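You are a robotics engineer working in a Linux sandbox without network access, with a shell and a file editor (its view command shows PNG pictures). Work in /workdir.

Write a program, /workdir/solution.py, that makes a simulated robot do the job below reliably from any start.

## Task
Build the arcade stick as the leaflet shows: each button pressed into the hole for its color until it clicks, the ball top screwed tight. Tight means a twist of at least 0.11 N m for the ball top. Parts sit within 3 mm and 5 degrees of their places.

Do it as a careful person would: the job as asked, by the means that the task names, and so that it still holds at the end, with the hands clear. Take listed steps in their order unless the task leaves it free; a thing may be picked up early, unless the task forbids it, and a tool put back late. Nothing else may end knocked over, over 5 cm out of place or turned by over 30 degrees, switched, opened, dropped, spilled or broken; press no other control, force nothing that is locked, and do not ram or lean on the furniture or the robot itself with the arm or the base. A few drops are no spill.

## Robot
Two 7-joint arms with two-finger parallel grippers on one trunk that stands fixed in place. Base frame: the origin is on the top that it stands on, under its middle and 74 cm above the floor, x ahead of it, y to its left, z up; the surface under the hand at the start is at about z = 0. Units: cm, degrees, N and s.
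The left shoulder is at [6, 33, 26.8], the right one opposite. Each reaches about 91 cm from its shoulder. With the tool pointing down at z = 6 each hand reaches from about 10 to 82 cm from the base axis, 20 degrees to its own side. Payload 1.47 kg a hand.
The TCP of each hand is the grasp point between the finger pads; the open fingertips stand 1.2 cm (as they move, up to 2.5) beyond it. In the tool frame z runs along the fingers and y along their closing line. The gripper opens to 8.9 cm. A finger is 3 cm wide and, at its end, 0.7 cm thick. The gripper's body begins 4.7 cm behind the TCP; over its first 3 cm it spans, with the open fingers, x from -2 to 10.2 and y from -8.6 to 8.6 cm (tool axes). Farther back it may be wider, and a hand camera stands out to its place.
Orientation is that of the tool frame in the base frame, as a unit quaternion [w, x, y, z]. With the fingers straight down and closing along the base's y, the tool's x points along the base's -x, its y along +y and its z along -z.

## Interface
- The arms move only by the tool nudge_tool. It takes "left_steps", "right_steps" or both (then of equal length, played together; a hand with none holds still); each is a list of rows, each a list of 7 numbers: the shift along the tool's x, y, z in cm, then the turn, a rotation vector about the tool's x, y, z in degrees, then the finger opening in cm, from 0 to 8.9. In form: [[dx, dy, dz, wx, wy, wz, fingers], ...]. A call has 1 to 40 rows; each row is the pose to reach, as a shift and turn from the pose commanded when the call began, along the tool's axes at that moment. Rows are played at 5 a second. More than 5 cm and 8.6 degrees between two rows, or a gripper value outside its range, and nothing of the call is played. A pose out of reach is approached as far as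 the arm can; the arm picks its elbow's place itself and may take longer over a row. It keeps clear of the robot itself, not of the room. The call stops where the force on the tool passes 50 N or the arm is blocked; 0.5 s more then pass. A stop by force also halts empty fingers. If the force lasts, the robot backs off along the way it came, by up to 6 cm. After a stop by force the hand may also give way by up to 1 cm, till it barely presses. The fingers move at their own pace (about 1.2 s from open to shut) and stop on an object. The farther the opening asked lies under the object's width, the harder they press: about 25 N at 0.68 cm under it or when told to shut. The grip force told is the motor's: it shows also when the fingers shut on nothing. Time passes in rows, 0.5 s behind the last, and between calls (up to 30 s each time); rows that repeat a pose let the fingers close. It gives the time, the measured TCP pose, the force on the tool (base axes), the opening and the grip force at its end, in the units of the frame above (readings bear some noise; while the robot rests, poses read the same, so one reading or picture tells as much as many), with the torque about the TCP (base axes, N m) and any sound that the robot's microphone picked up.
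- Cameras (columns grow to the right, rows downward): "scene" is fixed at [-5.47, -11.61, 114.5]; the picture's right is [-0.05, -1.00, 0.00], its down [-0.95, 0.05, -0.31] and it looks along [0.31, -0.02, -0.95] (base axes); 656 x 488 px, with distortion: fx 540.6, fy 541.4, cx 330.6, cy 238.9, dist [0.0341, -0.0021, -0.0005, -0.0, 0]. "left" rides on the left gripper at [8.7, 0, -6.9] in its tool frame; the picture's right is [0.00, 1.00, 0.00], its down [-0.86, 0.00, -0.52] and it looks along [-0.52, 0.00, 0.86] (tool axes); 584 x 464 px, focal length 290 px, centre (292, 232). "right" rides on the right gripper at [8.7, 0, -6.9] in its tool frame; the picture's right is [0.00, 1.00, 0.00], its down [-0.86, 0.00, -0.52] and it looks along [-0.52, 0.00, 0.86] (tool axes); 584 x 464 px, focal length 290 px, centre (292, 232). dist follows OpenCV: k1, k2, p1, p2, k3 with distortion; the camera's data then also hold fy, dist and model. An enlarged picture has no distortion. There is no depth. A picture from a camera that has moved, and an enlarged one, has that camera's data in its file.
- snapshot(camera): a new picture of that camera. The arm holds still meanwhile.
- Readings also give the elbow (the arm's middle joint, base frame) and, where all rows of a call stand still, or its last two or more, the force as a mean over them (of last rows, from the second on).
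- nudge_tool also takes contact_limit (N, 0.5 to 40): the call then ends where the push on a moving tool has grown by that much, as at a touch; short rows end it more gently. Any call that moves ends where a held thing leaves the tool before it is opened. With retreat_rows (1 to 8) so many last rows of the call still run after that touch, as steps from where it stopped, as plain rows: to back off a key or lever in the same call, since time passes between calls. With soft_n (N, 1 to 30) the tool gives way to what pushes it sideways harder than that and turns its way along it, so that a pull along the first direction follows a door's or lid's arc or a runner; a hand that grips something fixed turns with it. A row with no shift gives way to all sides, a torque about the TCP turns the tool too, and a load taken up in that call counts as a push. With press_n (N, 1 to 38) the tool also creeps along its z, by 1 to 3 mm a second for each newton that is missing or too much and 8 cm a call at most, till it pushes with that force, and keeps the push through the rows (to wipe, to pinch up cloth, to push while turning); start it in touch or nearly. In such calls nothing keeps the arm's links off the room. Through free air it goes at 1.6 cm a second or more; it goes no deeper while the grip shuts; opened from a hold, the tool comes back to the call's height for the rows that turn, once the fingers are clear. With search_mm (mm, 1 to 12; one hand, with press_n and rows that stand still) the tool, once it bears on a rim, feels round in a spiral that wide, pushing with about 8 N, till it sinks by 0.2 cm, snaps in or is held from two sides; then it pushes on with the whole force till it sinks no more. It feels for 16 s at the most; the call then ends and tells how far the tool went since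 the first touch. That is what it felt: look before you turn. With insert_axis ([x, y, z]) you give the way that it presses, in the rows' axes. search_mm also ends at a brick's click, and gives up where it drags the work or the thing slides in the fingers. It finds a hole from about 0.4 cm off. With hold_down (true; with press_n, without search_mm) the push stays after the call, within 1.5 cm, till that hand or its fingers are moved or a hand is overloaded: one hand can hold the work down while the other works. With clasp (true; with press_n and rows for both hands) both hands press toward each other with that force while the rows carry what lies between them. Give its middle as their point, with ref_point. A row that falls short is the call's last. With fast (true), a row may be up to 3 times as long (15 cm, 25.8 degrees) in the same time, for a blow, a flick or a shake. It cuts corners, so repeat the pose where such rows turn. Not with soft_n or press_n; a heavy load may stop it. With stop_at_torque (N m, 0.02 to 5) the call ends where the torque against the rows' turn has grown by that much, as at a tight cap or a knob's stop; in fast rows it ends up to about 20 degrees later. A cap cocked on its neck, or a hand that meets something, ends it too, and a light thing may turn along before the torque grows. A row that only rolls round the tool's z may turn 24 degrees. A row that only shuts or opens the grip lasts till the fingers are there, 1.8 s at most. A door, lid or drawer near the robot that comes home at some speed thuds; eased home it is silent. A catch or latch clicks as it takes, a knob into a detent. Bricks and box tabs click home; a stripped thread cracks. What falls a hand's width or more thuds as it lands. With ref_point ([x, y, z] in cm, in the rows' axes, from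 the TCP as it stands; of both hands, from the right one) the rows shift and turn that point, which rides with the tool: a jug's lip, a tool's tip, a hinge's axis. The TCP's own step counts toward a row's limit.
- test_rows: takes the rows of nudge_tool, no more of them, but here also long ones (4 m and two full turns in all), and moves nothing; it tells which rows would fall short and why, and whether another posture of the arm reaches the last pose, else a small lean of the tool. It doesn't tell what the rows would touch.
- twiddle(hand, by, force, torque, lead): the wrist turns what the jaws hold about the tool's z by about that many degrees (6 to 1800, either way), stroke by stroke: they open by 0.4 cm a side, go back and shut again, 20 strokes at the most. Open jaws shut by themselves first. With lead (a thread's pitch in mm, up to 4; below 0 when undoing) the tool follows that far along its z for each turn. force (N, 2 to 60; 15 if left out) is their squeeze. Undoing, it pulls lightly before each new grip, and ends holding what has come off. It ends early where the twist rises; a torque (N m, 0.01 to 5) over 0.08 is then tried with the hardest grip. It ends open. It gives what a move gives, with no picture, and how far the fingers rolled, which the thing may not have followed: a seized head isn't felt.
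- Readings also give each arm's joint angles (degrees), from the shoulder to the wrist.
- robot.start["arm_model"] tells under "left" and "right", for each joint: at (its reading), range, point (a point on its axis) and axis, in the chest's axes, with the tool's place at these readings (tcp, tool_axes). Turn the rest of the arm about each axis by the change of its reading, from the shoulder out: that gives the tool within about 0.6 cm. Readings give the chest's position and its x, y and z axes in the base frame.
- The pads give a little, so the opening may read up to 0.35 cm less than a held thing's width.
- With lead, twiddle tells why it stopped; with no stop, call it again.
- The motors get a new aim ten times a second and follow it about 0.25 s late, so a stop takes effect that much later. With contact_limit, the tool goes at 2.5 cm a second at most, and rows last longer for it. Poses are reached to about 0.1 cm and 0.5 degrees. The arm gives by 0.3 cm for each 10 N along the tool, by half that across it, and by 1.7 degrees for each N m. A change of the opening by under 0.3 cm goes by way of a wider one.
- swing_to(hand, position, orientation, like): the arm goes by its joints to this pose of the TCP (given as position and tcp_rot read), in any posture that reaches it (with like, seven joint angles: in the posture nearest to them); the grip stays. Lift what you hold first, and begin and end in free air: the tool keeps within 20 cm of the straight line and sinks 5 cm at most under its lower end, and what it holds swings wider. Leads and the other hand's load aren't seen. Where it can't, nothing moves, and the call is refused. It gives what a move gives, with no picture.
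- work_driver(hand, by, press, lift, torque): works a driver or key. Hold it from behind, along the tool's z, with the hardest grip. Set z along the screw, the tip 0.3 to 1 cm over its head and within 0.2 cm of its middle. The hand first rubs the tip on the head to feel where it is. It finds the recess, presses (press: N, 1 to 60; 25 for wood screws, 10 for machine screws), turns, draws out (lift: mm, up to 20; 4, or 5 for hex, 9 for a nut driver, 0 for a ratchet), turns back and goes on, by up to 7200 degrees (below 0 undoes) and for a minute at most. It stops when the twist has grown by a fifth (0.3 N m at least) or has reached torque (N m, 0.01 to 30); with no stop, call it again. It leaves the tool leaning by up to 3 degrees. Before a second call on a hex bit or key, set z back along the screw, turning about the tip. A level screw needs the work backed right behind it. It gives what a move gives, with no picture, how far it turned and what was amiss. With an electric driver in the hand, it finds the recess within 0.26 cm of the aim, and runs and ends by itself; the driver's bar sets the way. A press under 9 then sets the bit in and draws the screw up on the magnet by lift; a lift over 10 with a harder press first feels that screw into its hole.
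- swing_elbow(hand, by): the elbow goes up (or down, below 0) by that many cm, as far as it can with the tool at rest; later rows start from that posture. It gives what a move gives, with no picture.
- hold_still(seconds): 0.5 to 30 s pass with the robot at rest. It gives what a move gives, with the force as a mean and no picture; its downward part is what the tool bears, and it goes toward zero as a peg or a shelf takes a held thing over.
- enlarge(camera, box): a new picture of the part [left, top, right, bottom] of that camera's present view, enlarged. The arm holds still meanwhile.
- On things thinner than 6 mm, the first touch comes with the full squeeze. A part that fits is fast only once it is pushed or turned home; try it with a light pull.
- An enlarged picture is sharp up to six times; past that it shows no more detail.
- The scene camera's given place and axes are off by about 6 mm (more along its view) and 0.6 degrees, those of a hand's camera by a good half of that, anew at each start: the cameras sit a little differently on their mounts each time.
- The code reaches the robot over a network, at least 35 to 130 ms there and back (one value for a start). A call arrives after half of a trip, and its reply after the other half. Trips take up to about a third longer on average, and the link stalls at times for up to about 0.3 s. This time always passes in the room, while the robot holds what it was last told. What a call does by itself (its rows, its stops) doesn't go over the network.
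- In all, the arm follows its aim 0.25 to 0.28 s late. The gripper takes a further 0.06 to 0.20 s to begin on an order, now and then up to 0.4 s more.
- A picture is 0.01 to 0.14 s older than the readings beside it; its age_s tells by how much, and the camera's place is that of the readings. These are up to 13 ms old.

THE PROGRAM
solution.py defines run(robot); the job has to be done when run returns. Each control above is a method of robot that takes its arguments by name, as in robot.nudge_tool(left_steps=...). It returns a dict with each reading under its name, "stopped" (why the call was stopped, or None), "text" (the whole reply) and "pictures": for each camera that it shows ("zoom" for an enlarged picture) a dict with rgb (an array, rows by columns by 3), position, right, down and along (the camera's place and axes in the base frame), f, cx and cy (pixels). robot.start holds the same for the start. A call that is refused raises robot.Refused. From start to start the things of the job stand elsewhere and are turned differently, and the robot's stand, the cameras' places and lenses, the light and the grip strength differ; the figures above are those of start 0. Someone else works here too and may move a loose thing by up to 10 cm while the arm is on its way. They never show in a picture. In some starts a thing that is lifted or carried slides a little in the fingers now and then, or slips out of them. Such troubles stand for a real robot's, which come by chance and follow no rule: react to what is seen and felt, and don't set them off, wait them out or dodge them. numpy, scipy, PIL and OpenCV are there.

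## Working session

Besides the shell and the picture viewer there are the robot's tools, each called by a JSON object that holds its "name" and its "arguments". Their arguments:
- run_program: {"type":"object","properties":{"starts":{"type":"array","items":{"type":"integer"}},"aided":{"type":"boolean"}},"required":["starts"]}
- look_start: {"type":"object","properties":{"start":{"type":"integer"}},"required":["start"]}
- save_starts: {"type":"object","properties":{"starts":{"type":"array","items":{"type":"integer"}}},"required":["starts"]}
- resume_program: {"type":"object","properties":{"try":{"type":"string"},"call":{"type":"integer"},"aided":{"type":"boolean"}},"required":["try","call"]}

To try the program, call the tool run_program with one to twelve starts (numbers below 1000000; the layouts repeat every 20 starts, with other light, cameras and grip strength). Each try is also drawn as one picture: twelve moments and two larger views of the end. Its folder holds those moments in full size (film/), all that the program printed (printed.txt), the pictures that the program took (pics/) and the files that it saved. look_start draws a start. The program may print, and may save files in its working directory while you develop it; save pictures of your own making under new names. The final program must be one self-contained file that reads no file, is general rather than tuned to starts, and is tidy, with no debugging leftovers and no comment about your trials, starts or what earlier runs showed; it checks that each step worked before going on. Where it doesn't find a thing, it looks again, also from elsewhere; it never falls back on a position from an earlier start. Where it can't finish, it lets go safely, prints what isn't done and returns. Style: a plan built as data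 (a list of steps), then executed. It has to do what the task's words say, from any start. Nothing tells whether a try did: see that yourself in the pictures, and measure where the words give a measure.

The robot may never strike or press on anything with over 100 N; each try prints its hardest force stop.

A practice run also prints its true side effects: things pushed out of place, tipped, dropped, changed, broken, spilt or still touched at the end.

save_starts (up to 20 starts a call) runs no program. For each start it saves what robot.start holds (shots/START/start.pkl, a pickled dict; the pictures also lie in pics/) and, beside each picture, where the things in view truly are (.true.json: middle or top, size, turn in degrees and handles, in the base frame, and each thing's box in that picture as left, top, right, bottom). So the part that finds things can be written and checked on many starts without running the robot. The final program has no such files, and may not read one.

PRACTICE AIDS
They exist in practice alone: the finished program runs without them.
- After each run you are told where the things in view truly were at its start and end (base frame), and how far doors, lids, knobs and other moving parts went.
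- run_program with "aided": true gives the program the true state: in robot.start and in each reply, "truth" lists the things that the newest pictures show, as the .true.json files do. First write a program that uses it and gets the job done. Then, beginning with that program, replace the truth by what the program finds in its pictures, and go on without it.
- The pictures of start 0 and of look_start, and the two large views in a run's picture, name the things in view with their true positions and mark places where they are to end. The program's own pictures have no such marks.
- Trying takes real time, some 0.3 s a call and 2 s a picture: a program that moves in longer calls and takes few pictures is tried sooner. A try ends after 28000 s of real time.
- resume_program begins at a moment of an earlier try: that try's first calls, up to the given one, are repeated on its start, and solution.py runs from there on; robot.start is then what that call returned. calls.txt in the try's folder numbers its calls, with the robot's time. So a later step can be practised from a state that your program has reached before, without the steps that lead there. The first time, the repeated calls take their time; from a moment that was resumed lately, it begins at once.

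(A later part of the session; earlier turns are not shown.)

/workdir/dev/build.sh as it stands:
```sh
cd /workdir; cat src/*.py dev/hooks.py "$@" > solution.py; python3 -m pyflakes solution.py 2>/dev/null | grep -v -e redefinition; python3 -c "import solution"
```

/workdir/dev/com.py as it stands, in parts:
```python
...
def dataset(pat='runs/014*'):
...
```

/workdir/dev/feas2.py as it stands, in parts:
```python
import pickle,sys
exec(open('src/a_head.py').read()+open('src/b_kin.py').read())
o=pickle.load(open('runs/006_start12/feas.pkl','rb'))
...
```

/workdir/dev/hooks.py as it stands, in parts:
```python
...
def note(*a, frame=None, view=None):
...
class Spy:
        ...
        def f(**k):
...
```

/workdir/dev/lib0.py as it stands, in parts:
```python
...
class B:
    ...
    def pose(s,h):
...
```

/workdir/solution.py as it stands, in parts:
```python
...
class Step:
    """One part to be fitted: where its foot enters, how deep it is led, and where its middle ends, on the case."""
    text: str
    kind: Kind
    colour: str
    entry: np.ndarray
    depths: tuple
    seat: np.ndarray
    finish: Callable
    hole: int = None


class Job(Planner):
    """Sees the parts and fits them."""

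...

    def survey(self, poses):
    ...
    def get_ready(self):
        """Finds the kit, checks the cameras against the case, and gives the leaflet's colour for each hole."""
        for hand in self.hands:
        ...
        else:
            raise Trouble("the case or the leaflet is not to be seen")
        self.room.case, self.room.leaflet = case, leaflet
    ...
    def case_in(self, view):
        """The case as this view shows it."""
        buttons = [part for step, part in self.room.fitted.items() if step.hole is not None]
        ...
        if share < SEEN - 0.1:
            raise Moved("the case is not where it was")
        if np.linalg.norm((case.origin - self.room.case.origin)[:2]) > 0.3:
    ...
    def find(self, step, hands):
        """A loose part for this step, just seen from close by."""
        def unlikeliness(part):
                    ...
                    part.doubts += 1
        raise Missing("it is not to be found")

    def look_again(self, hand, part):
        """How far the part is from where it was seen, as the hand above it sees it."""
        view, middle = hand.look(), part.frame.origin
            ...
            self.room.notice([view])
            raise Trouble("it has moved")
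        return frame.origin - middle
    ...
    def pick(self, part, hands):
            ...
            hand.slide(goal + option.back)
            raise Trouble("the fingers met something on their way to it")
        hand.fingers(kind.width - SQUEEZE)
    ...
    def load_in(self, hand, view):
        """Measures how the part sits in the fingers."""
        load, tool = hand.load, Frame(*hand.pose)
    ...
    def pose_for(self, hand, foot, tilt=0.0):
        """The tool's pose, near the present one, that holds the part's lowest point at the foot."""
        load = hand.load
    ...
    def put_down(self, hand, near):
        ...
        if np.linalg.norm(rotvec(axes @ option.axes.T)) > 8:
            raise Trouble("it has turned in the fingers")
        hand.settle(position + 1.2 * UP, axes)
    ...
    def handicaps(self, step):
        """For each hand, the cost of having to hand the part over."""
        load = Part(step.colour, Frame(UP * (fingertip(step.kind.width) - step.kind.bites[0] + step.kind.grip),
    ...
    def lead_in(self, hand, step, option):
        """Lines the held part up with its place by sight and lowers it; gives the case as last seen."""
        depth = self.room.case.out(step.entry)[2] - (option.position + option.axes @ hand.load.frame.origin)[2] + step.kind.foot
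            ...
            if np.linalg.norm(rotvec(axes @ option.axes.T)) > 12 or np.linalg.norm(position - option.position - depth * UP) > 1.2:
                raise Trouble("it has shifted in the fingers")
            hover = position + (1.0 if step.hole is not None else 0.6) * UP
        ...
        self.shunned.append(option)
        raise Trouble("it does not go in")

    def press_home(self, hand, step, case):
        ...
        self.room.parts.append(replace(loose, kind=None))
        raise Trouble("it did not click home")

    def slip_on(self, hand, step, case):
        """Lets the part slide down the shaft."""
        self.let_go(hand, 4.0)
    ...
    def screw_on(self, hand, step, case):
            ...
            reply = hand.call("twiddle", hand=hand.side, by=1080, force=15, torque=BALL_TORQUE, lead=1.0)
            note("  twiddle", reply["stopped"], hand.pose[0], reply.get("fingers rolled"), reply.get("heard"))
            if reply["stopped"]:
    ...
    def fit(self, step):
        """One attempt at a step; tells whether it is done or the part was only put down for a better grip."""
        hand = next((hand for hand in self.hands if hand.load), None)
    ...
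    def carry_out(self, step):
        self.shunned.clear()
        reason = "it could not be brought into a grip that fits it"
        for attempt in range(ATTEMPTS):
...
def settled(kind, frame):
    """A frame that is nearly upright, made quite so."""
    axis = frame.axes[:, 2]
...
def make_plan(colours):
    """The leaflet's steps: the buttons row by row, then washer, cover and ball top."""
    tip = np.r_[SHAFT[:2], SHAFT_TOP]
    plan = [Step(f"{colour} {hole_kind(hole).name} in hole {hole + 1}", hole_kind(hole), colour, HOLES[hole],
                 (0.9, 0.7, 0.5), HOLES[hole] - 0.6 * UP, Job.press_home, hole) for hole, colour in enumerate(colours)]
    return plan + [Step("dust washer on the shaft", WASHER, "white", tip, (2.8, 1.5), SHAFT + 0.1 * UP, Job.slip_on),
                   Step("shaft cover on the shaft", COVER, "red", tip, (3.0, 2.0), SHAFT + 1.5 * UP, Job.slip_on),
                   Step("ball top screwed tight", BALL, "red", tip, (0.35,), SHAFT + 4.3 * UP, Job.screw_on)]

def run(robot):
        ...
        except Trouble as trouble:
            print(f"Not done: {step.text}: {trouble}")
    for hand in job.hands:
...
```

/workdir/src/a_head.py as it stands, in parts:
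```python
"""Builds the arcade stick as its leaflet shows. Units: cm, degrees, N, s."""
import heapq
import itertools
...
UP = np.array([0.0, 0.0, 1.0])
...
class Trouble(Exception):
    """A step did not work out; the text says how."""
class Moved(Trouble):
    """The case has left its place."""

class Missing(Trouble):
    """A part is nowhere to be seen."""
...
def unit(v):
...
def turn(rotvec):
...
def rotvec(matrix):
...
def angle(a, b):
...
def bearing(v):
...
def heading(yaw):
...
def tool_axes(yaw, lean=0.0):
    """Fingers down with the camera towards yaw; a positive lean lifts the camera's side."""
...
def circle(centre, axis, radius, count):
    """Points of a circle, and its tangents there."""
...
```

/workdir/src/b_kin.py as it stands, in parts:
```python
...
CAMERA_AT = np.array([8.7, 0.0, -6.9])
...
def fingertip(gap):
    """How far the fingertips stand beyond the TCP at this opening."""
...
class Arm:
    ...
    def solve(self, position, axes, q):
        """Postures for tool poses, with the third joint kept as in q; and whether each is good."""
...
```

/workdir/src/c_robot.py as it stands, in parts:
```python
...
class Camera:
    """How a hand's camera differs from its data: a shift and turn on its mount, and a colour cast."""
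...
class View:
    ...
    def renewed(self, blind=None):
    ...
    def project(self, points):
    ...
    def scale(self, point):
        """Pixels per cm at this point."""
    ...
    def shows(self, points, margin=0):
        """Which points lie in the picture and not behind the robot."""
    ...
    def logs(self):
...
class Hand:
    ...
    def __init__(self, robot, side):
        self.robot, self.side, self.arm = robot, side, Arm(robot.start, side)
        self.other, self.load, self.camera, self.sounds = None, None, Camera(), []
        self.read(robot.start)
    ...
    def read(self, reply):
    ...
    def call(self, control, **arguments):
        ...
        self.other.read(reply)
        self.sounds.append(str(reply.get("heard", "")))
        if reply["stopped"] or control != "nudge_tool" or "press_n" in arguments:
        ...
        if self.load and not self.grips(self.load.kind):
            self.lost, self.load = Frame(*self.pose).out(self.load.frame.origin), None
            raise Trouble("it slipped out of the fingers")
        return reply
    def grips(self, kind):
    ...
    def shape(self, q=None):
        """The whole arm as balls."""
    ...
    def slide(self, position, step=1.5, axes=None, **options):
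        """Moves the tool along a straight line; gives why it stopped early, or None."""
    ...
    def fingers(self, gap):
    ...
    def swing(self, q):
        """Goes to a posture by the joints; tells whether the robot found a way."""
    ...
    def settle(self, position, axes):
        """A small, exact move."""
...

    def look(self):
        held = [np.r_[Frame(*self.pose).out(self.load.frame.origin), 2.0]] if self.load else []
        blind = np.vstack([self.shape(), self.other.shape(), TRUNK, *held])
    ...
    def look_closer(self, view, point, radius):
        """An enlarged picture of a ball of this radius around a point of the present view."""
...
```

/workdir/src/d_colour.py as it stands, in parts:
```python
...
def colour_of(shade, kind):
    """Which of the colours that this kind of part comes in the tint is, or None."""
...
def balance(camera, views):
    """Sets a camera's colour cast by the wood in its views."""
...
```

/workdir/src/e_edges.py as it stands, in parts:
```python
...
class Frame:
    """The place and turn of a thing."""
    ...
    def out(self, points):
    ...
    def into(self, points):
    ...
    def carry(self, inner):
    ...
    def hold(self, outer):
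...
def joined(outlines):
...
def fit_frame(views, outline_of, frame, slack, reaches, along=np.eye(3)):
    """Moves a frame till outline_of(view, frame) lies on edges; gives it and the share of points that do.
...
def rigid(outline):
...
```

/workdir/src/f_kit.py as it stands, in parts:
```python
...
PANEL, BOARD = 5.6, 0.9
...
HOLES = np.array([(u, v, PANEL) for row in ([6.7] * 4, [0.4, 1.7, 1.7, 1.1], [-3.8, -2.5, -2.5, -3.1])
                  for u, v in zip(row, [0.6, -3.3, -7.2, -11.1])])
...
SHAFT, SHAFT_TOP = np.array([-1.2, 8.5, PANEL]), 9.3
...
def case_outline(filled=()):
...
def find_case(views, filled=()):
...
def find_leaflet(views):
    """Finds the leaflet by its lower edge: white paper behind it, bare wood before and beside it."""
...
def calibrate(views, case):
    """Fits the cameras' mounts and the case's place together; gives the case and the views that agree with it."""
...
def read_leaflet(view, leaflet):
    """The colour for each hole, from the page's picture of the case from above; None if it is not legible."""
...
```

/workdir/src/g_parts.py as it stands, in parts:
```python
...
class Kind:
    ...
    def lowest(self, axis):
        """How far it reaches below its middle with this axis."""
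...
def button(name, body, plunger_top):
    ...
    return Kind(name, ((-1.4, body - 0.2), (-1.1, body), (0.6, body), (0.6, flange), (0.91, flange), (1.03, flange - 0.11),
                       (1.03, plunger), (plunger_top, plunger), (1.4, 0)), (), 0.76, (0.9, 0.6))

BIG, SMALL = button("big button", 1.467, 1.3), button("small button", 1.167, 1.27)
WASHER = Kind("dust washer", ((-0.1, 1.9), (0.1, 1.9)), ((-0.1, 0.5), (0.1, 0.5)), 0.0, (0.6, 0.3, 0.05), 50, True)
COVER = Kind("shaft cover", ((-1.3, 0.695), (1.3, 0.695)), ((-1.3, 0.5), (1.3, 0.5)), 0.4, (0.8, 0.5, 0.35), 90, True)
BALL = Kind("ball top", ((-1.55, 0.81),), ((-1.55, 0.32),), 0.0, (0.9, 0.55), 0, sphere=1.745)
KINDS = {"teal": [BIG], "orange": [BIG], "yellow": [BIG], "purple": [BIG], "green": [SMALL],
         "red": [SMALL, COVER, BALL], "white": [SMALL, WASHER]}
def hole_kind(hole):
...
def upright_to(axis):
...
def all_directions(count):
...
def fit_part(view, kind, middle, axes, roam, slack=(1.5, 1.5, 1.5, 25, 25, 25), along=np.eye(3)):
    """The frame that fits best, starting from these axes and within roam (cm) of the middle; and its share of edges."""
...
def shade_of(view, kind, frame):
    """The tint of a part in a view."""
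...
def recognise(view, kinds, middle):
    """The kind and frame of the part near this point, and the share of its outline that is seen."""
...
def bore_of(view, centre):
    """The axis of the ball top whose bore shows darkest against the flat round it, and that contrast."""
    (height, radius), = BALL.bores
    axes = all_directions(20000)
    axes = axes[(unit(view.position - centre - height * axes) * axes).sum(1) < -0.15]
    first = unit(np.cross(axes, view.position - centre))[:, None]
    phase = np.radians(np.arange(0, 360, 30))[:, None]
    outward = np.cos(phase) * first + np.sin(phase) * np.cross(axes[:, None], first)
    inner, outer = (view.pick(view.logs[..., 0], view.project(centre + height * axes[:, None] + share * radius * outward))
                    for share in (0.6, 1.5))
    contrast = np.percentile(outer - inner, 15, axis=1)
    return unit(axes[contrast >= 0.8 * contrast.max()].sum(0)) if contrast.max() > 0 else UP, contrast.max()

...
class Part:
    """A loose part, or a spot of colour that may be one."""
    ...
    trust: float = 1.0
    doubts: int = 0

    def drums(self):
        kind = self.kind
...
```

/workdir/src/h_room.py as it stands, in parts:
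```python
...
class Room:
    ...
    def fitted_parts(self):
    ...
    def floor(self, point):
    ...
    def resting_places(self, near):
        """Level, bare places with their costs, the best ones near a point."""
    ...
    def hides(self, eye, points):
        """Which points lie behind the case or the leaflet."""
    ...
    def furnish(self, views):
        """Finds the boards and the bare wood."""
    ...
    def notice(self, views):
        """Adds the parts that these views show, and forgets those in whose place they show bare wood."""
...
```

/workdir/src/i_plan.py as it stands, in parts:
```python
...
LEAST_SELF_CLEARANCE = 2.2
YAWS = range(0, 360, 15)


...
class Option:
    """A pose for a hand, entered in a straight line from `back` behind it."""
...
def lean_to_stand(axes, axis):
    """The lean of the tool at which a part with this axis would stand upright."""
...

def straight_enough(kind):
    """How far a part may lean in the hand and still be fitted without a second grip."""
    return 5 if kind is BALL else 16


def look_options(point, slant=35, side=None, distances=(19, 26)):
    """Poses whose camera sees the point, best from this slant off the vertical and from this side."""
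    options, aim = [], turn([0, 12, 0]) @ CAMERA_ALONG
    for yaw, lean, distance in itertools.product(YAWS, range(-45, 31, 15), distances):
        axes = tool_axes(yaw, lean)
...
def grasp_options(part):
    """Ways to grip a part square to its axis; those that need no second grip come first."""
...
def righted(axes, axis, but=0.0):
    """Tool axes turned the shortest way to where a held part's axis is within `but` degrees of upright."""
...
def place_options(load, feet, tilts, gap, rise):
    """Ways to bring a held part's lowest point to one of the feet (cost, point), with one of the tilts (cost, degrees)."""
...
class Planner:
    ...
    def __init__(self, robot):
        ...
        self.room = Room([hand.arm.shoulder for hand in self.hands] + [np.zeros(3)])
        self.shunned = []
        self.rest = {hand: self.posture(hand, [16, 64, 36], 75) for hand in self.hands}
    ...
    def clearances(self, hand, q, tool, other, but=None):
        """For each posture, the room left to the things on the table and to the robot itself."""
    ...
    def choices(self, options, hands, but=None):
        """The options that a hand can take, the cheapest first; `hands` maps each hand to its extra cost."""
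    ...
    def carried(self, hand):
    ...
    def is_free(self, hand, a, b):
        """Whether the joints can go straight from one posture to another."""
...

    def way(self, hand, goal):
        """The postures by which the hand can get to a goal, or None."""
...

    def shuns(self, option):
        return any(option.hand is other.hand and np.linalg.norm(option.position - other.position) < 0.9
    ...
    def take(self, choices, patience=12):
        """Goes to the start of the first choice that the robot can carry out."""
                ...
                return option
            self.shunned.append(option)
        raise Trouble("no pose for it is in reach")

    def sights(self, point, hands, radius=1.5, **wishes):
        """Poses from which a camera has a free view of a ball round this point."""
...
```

View /workdir/pics/a.png

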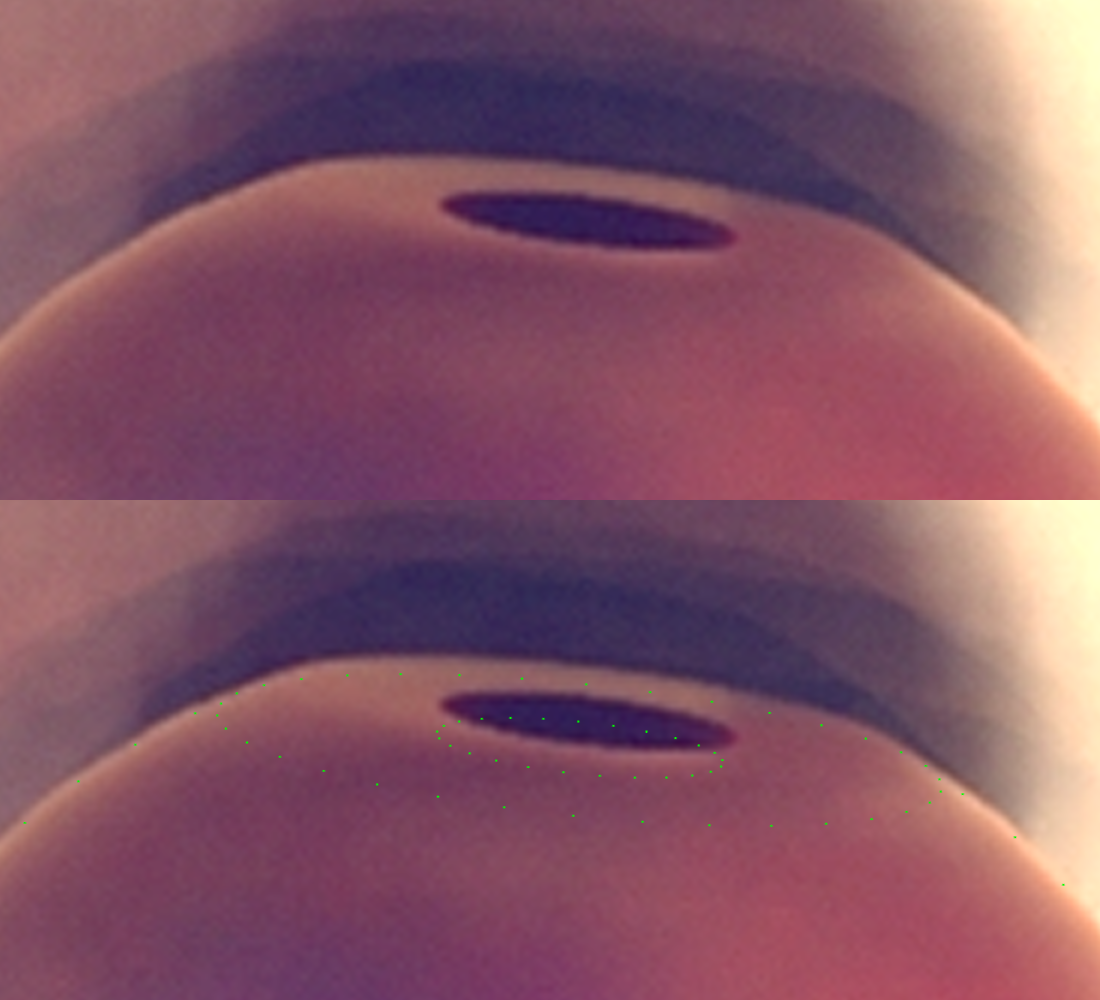

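```bash
cd /workdir && python3 - <<'EOF'
def sub(p, *pairs):
    s=open(p).read()
    for a,b in zip(pairs[::2],pairs[1::2]):
        assert a in s,(p,a)
        s=s.replace(a,b)
    open(p,'w').write(s)
sub('src/g_parts.py','((-1.55, 0.81),), ((-1.55, 0.32),)','((-1.6, 0.69),), ((-1.6, 0.33),)',
 '(0.6, 0.3, 0.05), 50','(0.6, 0.3, -0.1), 50','0.76, (0.9, 0.6))','0.76, (0.9, 0.6, 0.3, 0.0))',
 '''    axes = all_directions(20000)
    axes = axes[(unit(view.position - centre - height * axes) * axes).sum(1) < -0.15]
''','''    axes = all_directions(20000)
    axes = axes[(unit(view.position - centre - height * axes) * axes).sum(1) < -0.12]
''',
 '''    inner, outer = (view.pick(view.logs[..., 0], view.project(centre + height * axes[:, None] + share * radius * outward))
                    for share in (0.6, 1.5))
    contrast = np.percentile(outer - inner, 15, axis=1)
''','''    mouths = centre + np.multiply.outer(height + np.linspace(-0.04, 0.04, 5), axes)[:, :, None]
    inner, outer = (view.pick(view.logs[..., 0], view.project(mouths + share * radius * outward)) for share in (0.6, 1.5))
    contrast = np.percentile(outer - inner, 15, axis=-1).max(0)
''', "    doubts: int = 0\n","    doubts: int = 0\n    stray: bool = False     # it is not where it lay at first\n")
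sub('src/a_head.py','''class Missing(Trouble):''','''class Slipped(Trouble):
    """A part has left the fingers."""


class Unreachable(Trouble):
    """Neither hand can take a pose that would serve."""


class Missing(Trouble):''')
sub('src/c_robot.py','''            self.lost, self.load = Frame(*self.pose).out(self.load.frame.origin), None
            raise Trouble("it slipped out of the fingers")''','''            self.load = None
            raise Slipped("it slipped out of the fingers")''',
'''        self.other, self.load, self.camera, self.sounds = None, None, Camera(), []''','''        self.other, self.load, self.camera, self.clicked = None, None, Camera(), False''',
'''        self.sounds.append(str(reply.get("heard", "")))''','''        self.clicked |= any(sound in str(reply.get("heard")) for sound in ("snap", "click"))''',
'''    def look(self):
        held = [np.r_[Frame(*self.pose).out(self.load.frame.origin), 2.0]] if self.load else []''','''    def held(self):
        """The part in the fingers, in the base frame."""
        return replace(self.load, frame=Frame(*self.pose).carry(self.load.frame))

    def look(self):
        held = [np.r_[self.held().frame.origin, 2.0]] if self.load else []''')
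s=open('src/i_plan.py').read()
a=s.index('    def way(self'); b=s.index('    def shuns(')
s=s[:a]+'''    def way(self, hand, goal, refused):
        """The postures by which the hand can get to a goal, or None; it leaves out the refused moves."""
        high = [self.posture(hand, place, yaw) for place, yaw in (([36, 36, 38], 0), ([32, 8, 38], -45), ([24, 56, 38], 50))]
        nodes = [hand.q, goal, *self.above(hand, hand.q), *self.above(hand, goal), *high]
        seconds = 1 + np.abs(np.array(nodes)[:, None] - nodes).max(-1) / 50
        queue, done = [(seconds[0, 1], 0.0, [0])], set()
        while queue:
            _, spent, path = heapq.heappop(queue)
            last, move = path[-1], np.array([nodes[k] for k in path[-2:]])
            if last in done or (last and (any(np.abs(move - other).max() < 2 for other in refused)
                                          or not self.is_free(hand, *move))):
                continue
            if last == 1:
                return [nodes[k] for k in path[1:]]
            done.add(last)
            for k in set(range(len(nodes))) - done:
                onward = spent + seconds[last, k]
                heapq.heappush(queue, (onward + seconds[k, 1] * (k != 1), onward, path + [k]))
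        return None

    def travel(self, hand, goal, tries=2):
        """Takes the arm to a posture; tells whether it got there."""
        refused = []
        while np.abs(hand.q - goal).max() > 1 and len(refused) < tries:
            way = self.way(hand, goal, refused)
            if way is None:
                return False
            failed = next((q for q in way if not hand.swing(q)), None)
            if failed is None:
                return True
            refused.append([hand.q, failed])
        return len(refused) < tries

    def back_off(self, hand):
        """Draws the tool a little way towards where it has most room."""
        places = hand.position + 4 * all_directions(40)
        q, good = hand.arm.solve(places, np.tile(hand.axes, (40, 1, 1)), np.tile(hand.q, (40, 1)))
        room, own = self.clearances(hand, q, self.carried(hand), hand.other.shape())
        hand.slide(places[(np.minimum(room, 3) + np.minimum(own, 6) + places[:, 2] / 10 + 9 * good).argmax()], contact_limit=10)

    def park(self, hand):
        for _ in range(5):
            if self.travel(hand, self.rest[hand], tries=4):
                return
            self.back_off(hand)
        raise Trouble(f"the {hand.side} arm finds no way to its resting place")

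'''+s[b:]
s=s.replace('''            self.shunned.append(option)
        raise Trouble("no pose for it is in reach")''','''            self.shunned.append(option)
            if not self.way(hand, self.rest[hand], []):
                self.back_off(hand)
        raise Unreachable("no pose for it is in reach")''')
s=s.replace("range(-45, 31, 15), distances)","range(-55, 31, 13), distances)")
s=s.replace('''def straight_enough(kind):
    """How far a part may lean in the hand and still be fitted without a second grip."""
    return 5 if kind is BALL else 16


''','').replace("straight_enough(kind)","STRAIGHT")
s=s.replace("YAWS = range(0, 360, 15)\n","STRAIGHT = 16           # how far a part may lean in the hand and still be fitted without a second grip\nYAWS = range(0, 360, 15)\n")
open('src/i_plan.py','w').write(s)
EOF
cat > src/j_job.py <<'EOF'


# ---------------------------------------------------------------- the job

# Camera place, yaw and lean for the left hand; the right hand takes their mirror images.
SURVEYS = [[((27, 14, 52), 180, 8), ((30, 46, 52), 90, 15), ((36, 27, 52), 0, 12), ((22, 4, 52), -60, 10)],
           [((22, 30, 50), 170, 0), ((42, 50, 50), 40, 10), ((48, 14, 50), -20, 10), ((18, 2, 48), -130, 5)]]
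SEEN = 0.66             # the share of an outline that must lie on edges
SQUEEZE = 0.8           # how far under a part's width the fingers are told to go
BALL_TORQUE, THREAD_PITCH = 0.16, 1.0
ATTEMPTS = 10


@dataclass(eq=False)
class Step:
    """One part to be fitted: where its foot enters, how deep it is led, and where its middle ends, on the case."""
    text: str
    kind: Kind
    colour: str
    entry: np.ndarray
    depths: tuple
    seat: np.ndarray
    finish: Callable
    hole: int = None


class Job(Planner):
    """Sees the parts and fits them."""

    # ---- getting to know the table

    def survey(self, poses):
        views = []
        for hand in self.hands:
            self.park(hand.other)
            for place, yaw, lean in poses if hand.load is None else ():
                if self.travel(hand, self.posture(hand, place - tool_axes(yaw, lean) @ CAMERA_AT, yaw, lean)):
                    views.append(hand.look())
        return views

    def case_views(self, hands):
        """Close views of the case from three sides."""
        middle = self.room.case.out(UP * (PANEL + 3))
        return [self.take(self.sights(middle, hands, slant=20, side=side, distances=(15, 20))).hand.look()
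                for side in (-120, 0, 120)]

    def get_ready(self):
        """Finds the kit, checks the cameras against the case, and gives the leaflet's colour for each hole."""
        for hand in self.hands:
            hand.slide(np.r_[hand.position[:2], 42], step=4)
        for poses in SURVEYS * 2:
            views = self.survey(poses)
            for hand in self.hands:
                balance(hand.camera, [view.renewed() for view in views if view.camera is hand.camera])
            case, agreeing = calibrate(views, find_case([view.renewed() for view in views])[0])
            views = [view.renewed() for view in views]
            leaflet, score = find_leaflet(views)
            readings = [tuple(reading) for view in views for reading in [read_leaflet(view, leaflet)] if reading]
            if len(agreeing) > 2 and score > 0.5 and readings:
                break
        else:
            raise Trouble("the case or the leaflet is not to be seen")
        self.room.case, self.room.leaflet = case, leaflet
        self.room.furnish(views)
        self.room.notice(views)
        for hand in self.hands[::-1]:
            views += self.case_views({hand: 0})
        self.room.case, agreeing = calibrate(views, case)
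        note("ready", self.room.case.origin, len(agreeing), *[hand.camera.mount for hand in self.hands])
        return statistics.mode(readings)

    def look_round(self):
        """Looks the whole table over again, from other places than the last time."""
        self.rounds += 1
        views, known = self.survey(SURVEYS[self.rounds % len(SURVEYS)]), list(self.room.parts)
        case, share = find_case(views, self.filled())
        leaflet, score = find_leaflet(views)
        if share > 0.55:
            self.room.case = case
        if score > 0.5:
            self.room.leaflet = leaflet
        self.room.furnish(views)
        self.room.notice(views)
        self.room.notice(self.case_views({hand: 0 for hand in self.hands if hand.load is None}))
        for part in self.room.parts:
            part.stray |= part not in known
        note("  round", case.origin, round(share, 2), round(score, 2), [(p.colour, p.frame.origin, p.trust) for p in self.room.parts if p not in known])

    def filled(self):
        return [step.hole for step in self.room.fitted]

    def case_in(self, view):
        """The case as this view shows it."""
        buttons = [part for step, part in self.room.fitted.items() if step.hole is not None]
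        bare = rigid(case_outline(self.filled()))

        def outline(view, frame):
            points, tangents = joined([bare(view, frame)] + [b.kind.outline(view, frame.carry(b.frame)) for b in buttons])
            above = frame.into(points)[:, 2] > PANEL - 0.1
            return points[above], tangents[above]

        case, share = fit_frame([view], outline, self.room.case, (0.5, 0.5, 0.05, 1e-3, 1e-3, 1), (8, 5, 3, 2.5, 2.5))
        note("  case", case.origin - self.room.case.origin, round(share, 2))
        if share < 0.5:
            raise Moved("the case is not where it was")
        if np.linalg.norm((case.origin - self.room.case.origin)[:2]) > 0.3:
            self.room.case = Frame(case.origin * [1, 1, 0], case.axes)
        return case

    # ---- finding a part

    def examine(self, part, hands):
        """Takes a close look at a spot, from a new side after each doubt; tells whether a part is there."""
        hand = self.take(self.sights(part.frame.origin, hands, side=130 * part.doubts or None)).hand
        part.kind, part.trust = None, min(part.trust, 0.5)
        view = hand.look()
        self.room.notice([view])
        if part not in self.room.parts:
            note("  gone", part.colour, part.frame.origin)
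            return False
        close = hand.look_closer(view, part.frame.origin, 3.2)
        kind, frame, share = recognise(close, KINDS[part.colour], part.frame.origin)
        colour = colour_of(shade_of(close, kind, frame), kind) if share > SEEN else None
        note("  examine", part.colour, part.frame.origin, kind and kind.name, colour, round(share, 2), frame=frame, view=close)
        if colour is None or any(np.linalg.norm(frame.origin - done.frame.origin) < 1 for done in self.room.fitted_parts()):
            part.doubts += 1
            return False
        part.kind, part.frame, part.colour, part.trust = kind, settled(kind, frame), colour, 3.0
        self.room.parts = [other for other in self.room.parts
                           if other is part or np.linalg.norm(other.frame.origin - frame.origin) > kind.width / 2]
        return True

    def find_bore(self, ball, hands):
        """Looks round the ball top from low down. It stands upright if its bore shows from no side."""
        for slant, side in [(70, side) for side in (0, 90, 180, 270)] + [(10, None)]:
            hand = self.take(self.sights(ball.frame.origin, hands, slant=slant, side=side)).hand
            close = hand.look_closer(hand.look(), ball.frame.origin, 3.0)
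            frame, share = fit_part(close, BALL, ball.frame.origin, [unit(close.position - ball.frame.origin)], 0.6)
            axis, contrast = bore_of(close, frame.origin)
            note("  bore", round(angle(close.position - frame.origin, UP)), round(bearing(close.position - frame.origin)), round(share, 2), axis, round(contrast, 2), frame=frame, view=close)
            if share > SEEN and contrast > 0.2:
                ball.frame = Frame(ball.frame.origin, upright_to(axis))
                return

    def find(self, step, hands):
        """A loose part for this step, just seen from close by."""
        def unlikeliness(part):
            misfit = 0 if part.kind else abs(part.width - max(step.kind.width - 0.1, 1.7)) + 0.3
            return misfit + 3 - part.trust + 2 * part.doubts + (part.frame.origin[2] > PANEL) - 2 * part.stray

        for round_ in range(3):
            if round_:
                self.look_round()
            tried = []
            while len(tried) < 6:
                likely = [part for part in self.room.parts if part.colour == step.colour
                          and part.kind in (None, step.kind) and tried.count(part) < 2 and part.doubts < 6]
                part = min(likely, key=unlikeliness, default=None)
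                if part is None:
                    break
                tried.append(part)
                try:
                    if self.examine(part, hands) and (part.kind, part.colour) == (step.kind, step.colour):
                        return part
                except Unreachable:
                    part.doubts += 1
        raise Missing("it is not to be found")

    def look_again(self, hand, part):
        """How far the part is from where it was seen, as the hand above it sees it."""
        view, middle = hand.look(), part.frame.origin
        rim = circle(middle, unit(view.position - middle), 1.0, 8)[0]
        if view.shows(rim).mean() < 0.6 or self.room.hides(view.position, rim).mean() > 0.4:
            return np.zeros(3)
        close = hand.look_closer(view, middle, 3.0)
        frame, share = fit_part(close, part.kind, middle, [part.frame.axes[:, 2]], 0.6, (1, 1, 1, 5, 5, 5))
        note("  again", frame.origin - middle, round(share, 2), frame=frame, view=close)
        if share < SEEN - 0.1 or np.linalg.norm(frame.origin - middle) > 0.7:
            self.room.notice([view])
            raise Trouble("it has moved")
        return frame.origin - middle

    # ---- picking up and putting down

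    def pick(self, part, hands):
        try:
            option = self.take(self.choices(grasp_options(part), hands, but=part), patience=25)
        except Unreachable:
            part.doubts += 1
            raise
        hand, kind = option.hand, part.kind
        self.shunned.append(option)
        shift = self.look_again(hand, part)
        goal = option.position + shift
        hand.settle(goal + option.back, option.axes)
        hand.slide(goal, step=0.45, contact_limit=5)
        note("  pick", hand.side, round(option.cost, 1), "lean", round(lean_to_stand(option.axes, UP)), hand.pose[0] - goal, hand.q)
        if np.linalg.norm(hand.position - goal) > 0.3:
            hand.slide(goal + option.back)
            raise Trouble("the fingers met something on their way to it")
        if hand.position[2] - fingertip(kind.width) > part.frame.origin[2] + kind.grip - 0.15 and angle(hand.axes[:, 2], -UP) < 2:
            hand.slide(goal - 0.6 * UP, step=0.1, contact_limit=2)
            hand.slide(hand.position + UP * (fingertip(kind.width) - fingertip(hand.gap)))
        hand.fingers(kind.width - SQUEEZE)
        held = Frame(*hand.pose).hold(Frame(part.frame.origin + shift, part.frame.axes))
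        held.origin[1] = 0
        if kind.reversible and held.axes[2, 2] > 0:
            held = Frame(held.origin, held.axes * [1, -1, -1])
        if hand.grips(kind):
            hand.load = replace(part, frame=held)
            if not hand.slide(goal + option.back, step=0.6, contact_limit=8):
                self.room.parts.remove(part)
                self.shunned.pop()
                return hand
        hand.load = None
        hand.fingers(option.gap)
        hand.slide(goal + option.back)
        raise Trouble("the fingers could not lift it")

    def load_in(self, hand, view):
        """Measures how the part sits in the fingers."""
        load, tool, expected = hand.load, Frame(*hand.pose), hand.held().frame
        close = hand.look_closer(view, expected.origin, 3.0).renewed(blind=np.zeros((0, 4)))
        axes = [turn(tool.axes[:, 1] * pitch) @ expected.axes[:, 2]
                for pitch in ([0] if load.kind.sphere else range(-60, 61, 4))]
        frame, share = fit_part(close, load.kind, expected.origin, axes, 1.2, (1, 0.3, 1, 2, 10, 2), tool.axes)
        note("  load", tool.hold(frame).origin - load.frame.origin, round(lean_to_stand(tool.axes, frame.axes[:, 2]), 1),
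             round(share, 2), hand.gap, frame=frame, view=close)
        if share > SEEN - 0.15:
            load.frame = tool.hold(frame)

    def pose_for(self, hand, foot, tilt=0.0):
        """The tool's pose, near the present one, that holds the part's lowest point at the foot."""
        load = hand.load
        axis = load.frame.axes[:, 2]
        if load.kind.reversible and (hand.axes @ axis)[2] < 0:
            axis = -axis
        axes = righted(hand.axes, axis, tilt)
        return foot + UP * load.kind.lowest(axes @ axis) - axes @ load.frame.origin, axes

    def let_go(self, hand, rise):
        part, hand.load = hand.held(), None
        hand.fingers(part.kind.width + 0.9)
        if rise:
            hand.slide(hand.position + rise * UP, step=1.0)
        return replace(part, doubts=0, stray=True)

    def put_down(self, hand):
        """Stands the held part on a free place near the case, as upright as the hand can."""
        kind = hand.load.kind
        topples = 12 if kind in (COVER, BALL) else 22
        tilts = [(tilt / 8 + 6 * (tilt > topples), tilt) for tilt in (0, 6, 12, 22, 45, 70, 95, 130)]
        options = place_options(hand.load, self.room.resting_places(self.room.case.origin), tilts, kind.width + 0.9, 3.0)
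        option = self.take(self.choices(options, {hand: 0}))
        foot = option.position + option.axes @ hand.load.frame.origin
        foot[2], tilt = self.room.floor(foot), angle(option.axes @ hand.load.frame.axes[:, 2], UP)
        view = hand.look()
        self.load_in(hand, view)
        self.room.notice([view])
        position, axes = self.pose_for(hand, foot, min(tilt, 180 - tilt) if kind.reversible else tilt)
        if np.linalg.norm(rotvec(axes @ option.axes.T)) > 8:
            raise Trouble("it has turned in the fingers")
        if any(np.linalg.norm(part.frame.origin - foot) < 4 for part in self.room.parts):
            raise Trouble("the place to put it down is taken")
        hand.settle(position + 1.2 * UP, axes)
        hand.slide(position - 0.3 * UP, step=0.12, contact_limit=2.5)
        note("  down", foot, round(tilt), "lean", round(lean_to_stand(axes, UP)), hand.pose[0] - position)
        self.room.parts.append(self.let_go(hand, 4.0))

    # ---- fitting

    def fitting_options(self, step, load):
        case, rise = self.room.case, 4.2 if step.hole is not None else 2.5
        options = []
        for rank, depth in enumerate(step.depths):
            feet = [(rank, case.out(step.entry) - depth * UP)]
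            options += place_options(load, feet, [(0, 0)], load.kind.width + 0.9, rise + depth)
        for option in options:
            option.cost += np.linalg.norm(case.into(option.position + option.axes @ CAMERA_AT)[:2] - (0, -3)) / 8
        return options

    def handicaps(self, step):
        """For each hand, the cost of having to hand the part over."""
        load = Part(step.colour, Frame(UP * (fingertip(step.kind.width) - step.kind.bites[0] + step.kind.grip),
                                       tool_axes(0)), step.kind.width, step.kind)
        options = self.fitting_options(step, load)
        best = {hand: next(self.choices(options, {hand: 0}), None) for hand in self.hands}
        return {hand: min(option.cost / 3, 6) if option else 8 for hand, option in best.items()}

    def lead_in(self, hand, step, option):
        """Lines the held part up with its place by sight and lowers it; gives the case as last seen."""
        depth = step.entry[2] + step.kind.foot - (option.position + option.axes @ hand.load.frame.origin)[2]
        for attempt in range(7):
            view = hand.look()
            case = self.case_in(view)
            self.load_in(hand, view)
            position, axes = self.pose_for(hand, case.out(step.entry))
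            if np.linalg.norm(rotvec(axes @ option.axes.T)) > 10 or np.linalg.norm(position - option.position - depth * UP) > 0.6:
                raise Trouble("it has shifted in the fingers")
            hover = position + (1.0 if step.hole is not None else 0.6) * UP
            lined_up = np.linalg.norm(hover - hand.pose[0]) < 0.3 and np.linalg.norm(rotvec(axes @ hand.axes.T)) < 3
            hand.settle(hover, axes)
            if lined_up:
                stopped = hand.slide(position - depth * UP, step=0.12, contact_limit=4)
                reached = position[2] - hand.pose[0][2]
                note("  lead", round(depth, 2), round(reached, 2), bool(stopped), hand.pose[0] - position, hand.q)
                if reached > (depth - 0.25 if attempt < 3 else min(depth - 0.25, 0.55)):
                    return case
                hand.slide(hover)
        self.shunned.append(option)
        raise Trouble("it does not go in")

    def rise_of(self, step, hand):
        """How far above its seat the part is seen to sit; None if it is not seen straight on its place."""
        seat = self.room.case.out(step.seat)
        for side in (None, 60, 240):
            hand = self.take(self.sights(seat + UP, {hand: 0, hand.other: 3}, radius=0.3, slant=45, side=side)).hand
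            view = hand.look()
            seat = self.case_in(view).out(step.seat)
            close = hand.look_closer(view, seat + UP, 3.5)
            frame, share = max((fit_frame([close], self.showing(step.kind), Frame(seat + rise * UP, np.eye(3)),
                                          (0.04, 0.04, 1, 1, 1, 1e-3), np.array([0.12, 0.08, 0.08]) * close.scale(seat))
                                for rise in np.arange(0, 4, 0.1)), key=lambda fit: fit[1])
            note("  seat", frame.origin - seat, round(share, 2), frame=frame, view=close)
            if share > SEEN - 0.1 and colour_of(shade_of(close, step.kind, frame), step.kind) == step.colour:
                return frame.origin[2] - seat[2]
        return None

    @staticmethod
    def showing(kind):
        """The outline of a part, without what is sunk in the case."""
        def outline(view, frame):
            points, tangents = kind.outline(view, frame)
            return points[points[:, 2] > PANEL - 0.05], tangents[points[:, 2] > PANEL - 0.05]
        return outline

    def press(self, hand, step, case):
        """Presses a button that stands in its hole till it clicks; tells whether it is home."""
        seated = case.out(step.seat) + UP * (step.kind.profile[-1][0] + fingertip(0))
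        options = [Option(angle(heading(yaw), hand.axes[:, 0]) / 30, seated, tool_axes(yaw), 0.0, 2.4 * UP) for yaw in YAWS]
        hand = self.take(self.choices(options, {hand: 0, hand.other: 3})).hand
        for push, limit in ((0.4, 20), (0.8, 35)):
            hand.slide(seated - push * UP, step=0.25, contact_limit=limit)
            proud = hand.pose[0][2] - seated[2]
            note("  press", round(proud, 2), hand.force[2], [each.clicked for each in self.hands])
            hand.slide(seated + 2.4 * UP)
            if proud > 0.7:
                return False
            if abs(proud) < 0.2 and any(each.clicked for each in self.hands):
                return True
        rise = self.rise_of(step, hand)
        return rise is not None and rise < 0.1

    def press_home(self, hand, step, case):
        self.room.parts.append(self.let_go(hand, 2.0))
        loose = self.room.parts.pop()
        try:
            if self.press(hand, step, case):
                return
        except Trouble:
            pass
        self.room.parts.append(loose)
        raise Trouble("it did not click home")

    def slip_on(self, hand, step, case):
        """Lets the part slide down the shaft."""
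        self.room.parts.append(self.let_go(hand, 4.0))
        loose = self.room.parts[-1]
        rise = self.rise_of(step, hand)
        if rise is None or rise > 0.2:
            raise Trouble("it did not slide down the shaft")
        self.room.parts.remove(loose)

    def screw_on(self, hand, step, case):
        """Centres the hand on the shaft and turns the ball top till it is tight."""
        ball = self.let_go(hand, 0)
        grip = np.r_[case.out(step.entry)[:2], ball.frame.origin[2] + fingertip(BALL.width) - BALL.bites[0]]
        hand.settle(grip, tool_axes(bearing(hand.axes[:, 0])))
        posture, stopped = hand.q, None
        for _ in range(5):
            reply = hand.call("twiddle", hand=hand.side, by=1080, force=15, torque=BALL_TORQUE, lead=THREAD_PITCH)
            stopped = reply["stopped"]
            note("  twiddle", stopped, hand.pose[0], reply.get("fingers rolled"), reply.get("heard"))
            if stopped:
                break
        hand.asked = hand.gap
        hand.slide(hand.position + 4.5 * UP)
        self.room.parts.append(ball)
        rise = self.rise_of(step, hand)
        if rise is None or rise > 0.2 or "torque asked" not in str(stopped):
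            raise Trouble("it did not come down tight")
        self.room.parts.remove(ball)

    def fit(self, step):
        """One attempt at a step; tells whether it is done or the part was only put down for a better grip."""
        hand = next((hand for hand in self.hands if hand.load), None)
        if hand is None:
            hands = self.handicaps(step)
            part = self.find(step, hands)
            if part.kind is BALL:
                self.find_bore(part, hands)
            hand = self.pick(part, hands)
        straight = angle(hand.load.frame.axes[:, 2], -UP) < STRAIGHT
        try:
            option = self.take(self.choices(self.fitting_options(step, hand.load) if straight else [], {hand: 0}))
        except Unreachable:
            self.put_down(hand)
            return False
        for each in self.hands:
            each.clicked = False
        step.finish(self, hand, step, self.lead_in(hand, step, option))
        self.room.fitted[step] = Part(step.colour, Frame(step.seat, np.eye(3)), step.kind.width, step.kind)
        return True

    def carry_out(self, step):
        self.shunned.clear()
        reason, changed = "it could not be brought into a grip that fits it", False
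        for _ in range(ATTEMPTS):
            try:
                if changed:
                    self.look_round()
                changed = False
                if self.fit(step):
                    return
            except Missing:
                raise
            except Trouble as trouble:
                note("  !", trouble)
                reason, changed = str(trouble), isinstance(trouble, (Moved, Slipped))
        raise Trouble(reason)

    def empty_hands(self):
        for hand, _ in itertools.product(self.hands, range(3)):
            if hand.load:
                with contextlib.suppress(Trouble):
                    self.put_down(hand)


def settled(kind, frame):
    """A frame that is nearly upright, made quite so."""
    axis = frame.axes[:, 2]
    upright = angle(axis, UP) < 7 or (kind.reversible and angle(axis, -UP) < 7)
    return Frame(frame.origin, np.eye(3)) if upright else frame


def make_plan(colours):
    """The leaflet's steps: the buttons row by row, then washer, cover and ball top."""
    tip = np.r_[SHAFT[:2], SHAFT_TOP]
    plan = [Step(f"{colour} {hole_kind(hole).name} in hole {hole + 1}", hole_kind(hole), colour, HOLES[hole],
                 (0.9, 0.7), HOLES[hole] - 0.6 * UP, Job.press_home, hole) for hole, colour in enumerate(colours)]
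    return plan + [Step("dust washer on the shaft", WASHER, "white", tip, (2.8, 1.5), SHAFT + 0.1 * UP, Job.slip_on),
                   Step("shaft cover on the shaft", COVER, "red", tip, (3.0, 2.0), SHAFT + 1.5 * UP, Job.slip_on),
                   Step("ball top screwed tight", BALL, "red", tip, (0.4,), SHAFT + 4.38 * UP, Job.screw_on)]


def run(robot):
    job = Job(robot)
    plan = make_plan(job.get_ready())
    for step in plan:
        note(step.text)
        try:
            job.carry_out(step)
        except Trouble as trouble:
            print(f"Not done: {step.text}: {trouble}")
            job.empty_hands()
    for hand in job.hands:
        job.park(hand)
EOF
sed -i 's/^import heapq/import contextlib\nimport heapq/' src/a_head.py; sed -i 's/        self.shunned = \[\]/        self.shunned, self.rounds = [], 0/' src/i_plan.py
sh dev/build.sh; python3 - <<'EOF'
exec(open('dev/com.py').read())
D=[d for d in dataset() if d['t'] and 'ball' in d['t']['name']]
for d in D:
    t=time.time(); v=d['view']; v=v.renewed(np.zeros((0,4))); f,s=fit_part(v,BALL,d['frame'].origin,[unit(v.position-d['frame'].origin)],0.6); a,c=bore_of(v,f.origin); print(d['id'],'%.2f'%c,(a,round(angle(a,UP))) if c>0.15 else '',end='; ')
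print(time.time()-t)
EOF
```

```text
40#16 0.06 ; 40#17 0.04 ; 40#18 0.05 ; 40#19 0.06 ; 41#11 0.06 ; 41#12 0.04 ; 41#13 0.02 ; 41#14 0.01 ; 43#15 0.05 ; 43#16 0.03 ; 43#17 0.06 ; 43#18 0.05 ; 45#11 0.02 ; 45#12 0.03 ; 45#13 0.02 ; 45#14 0.03 ; 52#17 0.03 ; 52#18 0.03 ; 52#19 0.04 ; 52#20 0.03 ; 55#10 0.06 ; 55#11 0.04 ; 55#12 0.07 ; 55#13 0.08 ; 56#13 0.10 ; 56#14 0.79 (array([-0.8 ,  0.1 ,  0.59]), 54); 56#15 0.12 ; 56#16 0.01 ; 58#16 0.03 ; 58#17 0.07 ; 58#18 0.05 ; 58#19 0.00 ; 0.16762089729309082
```

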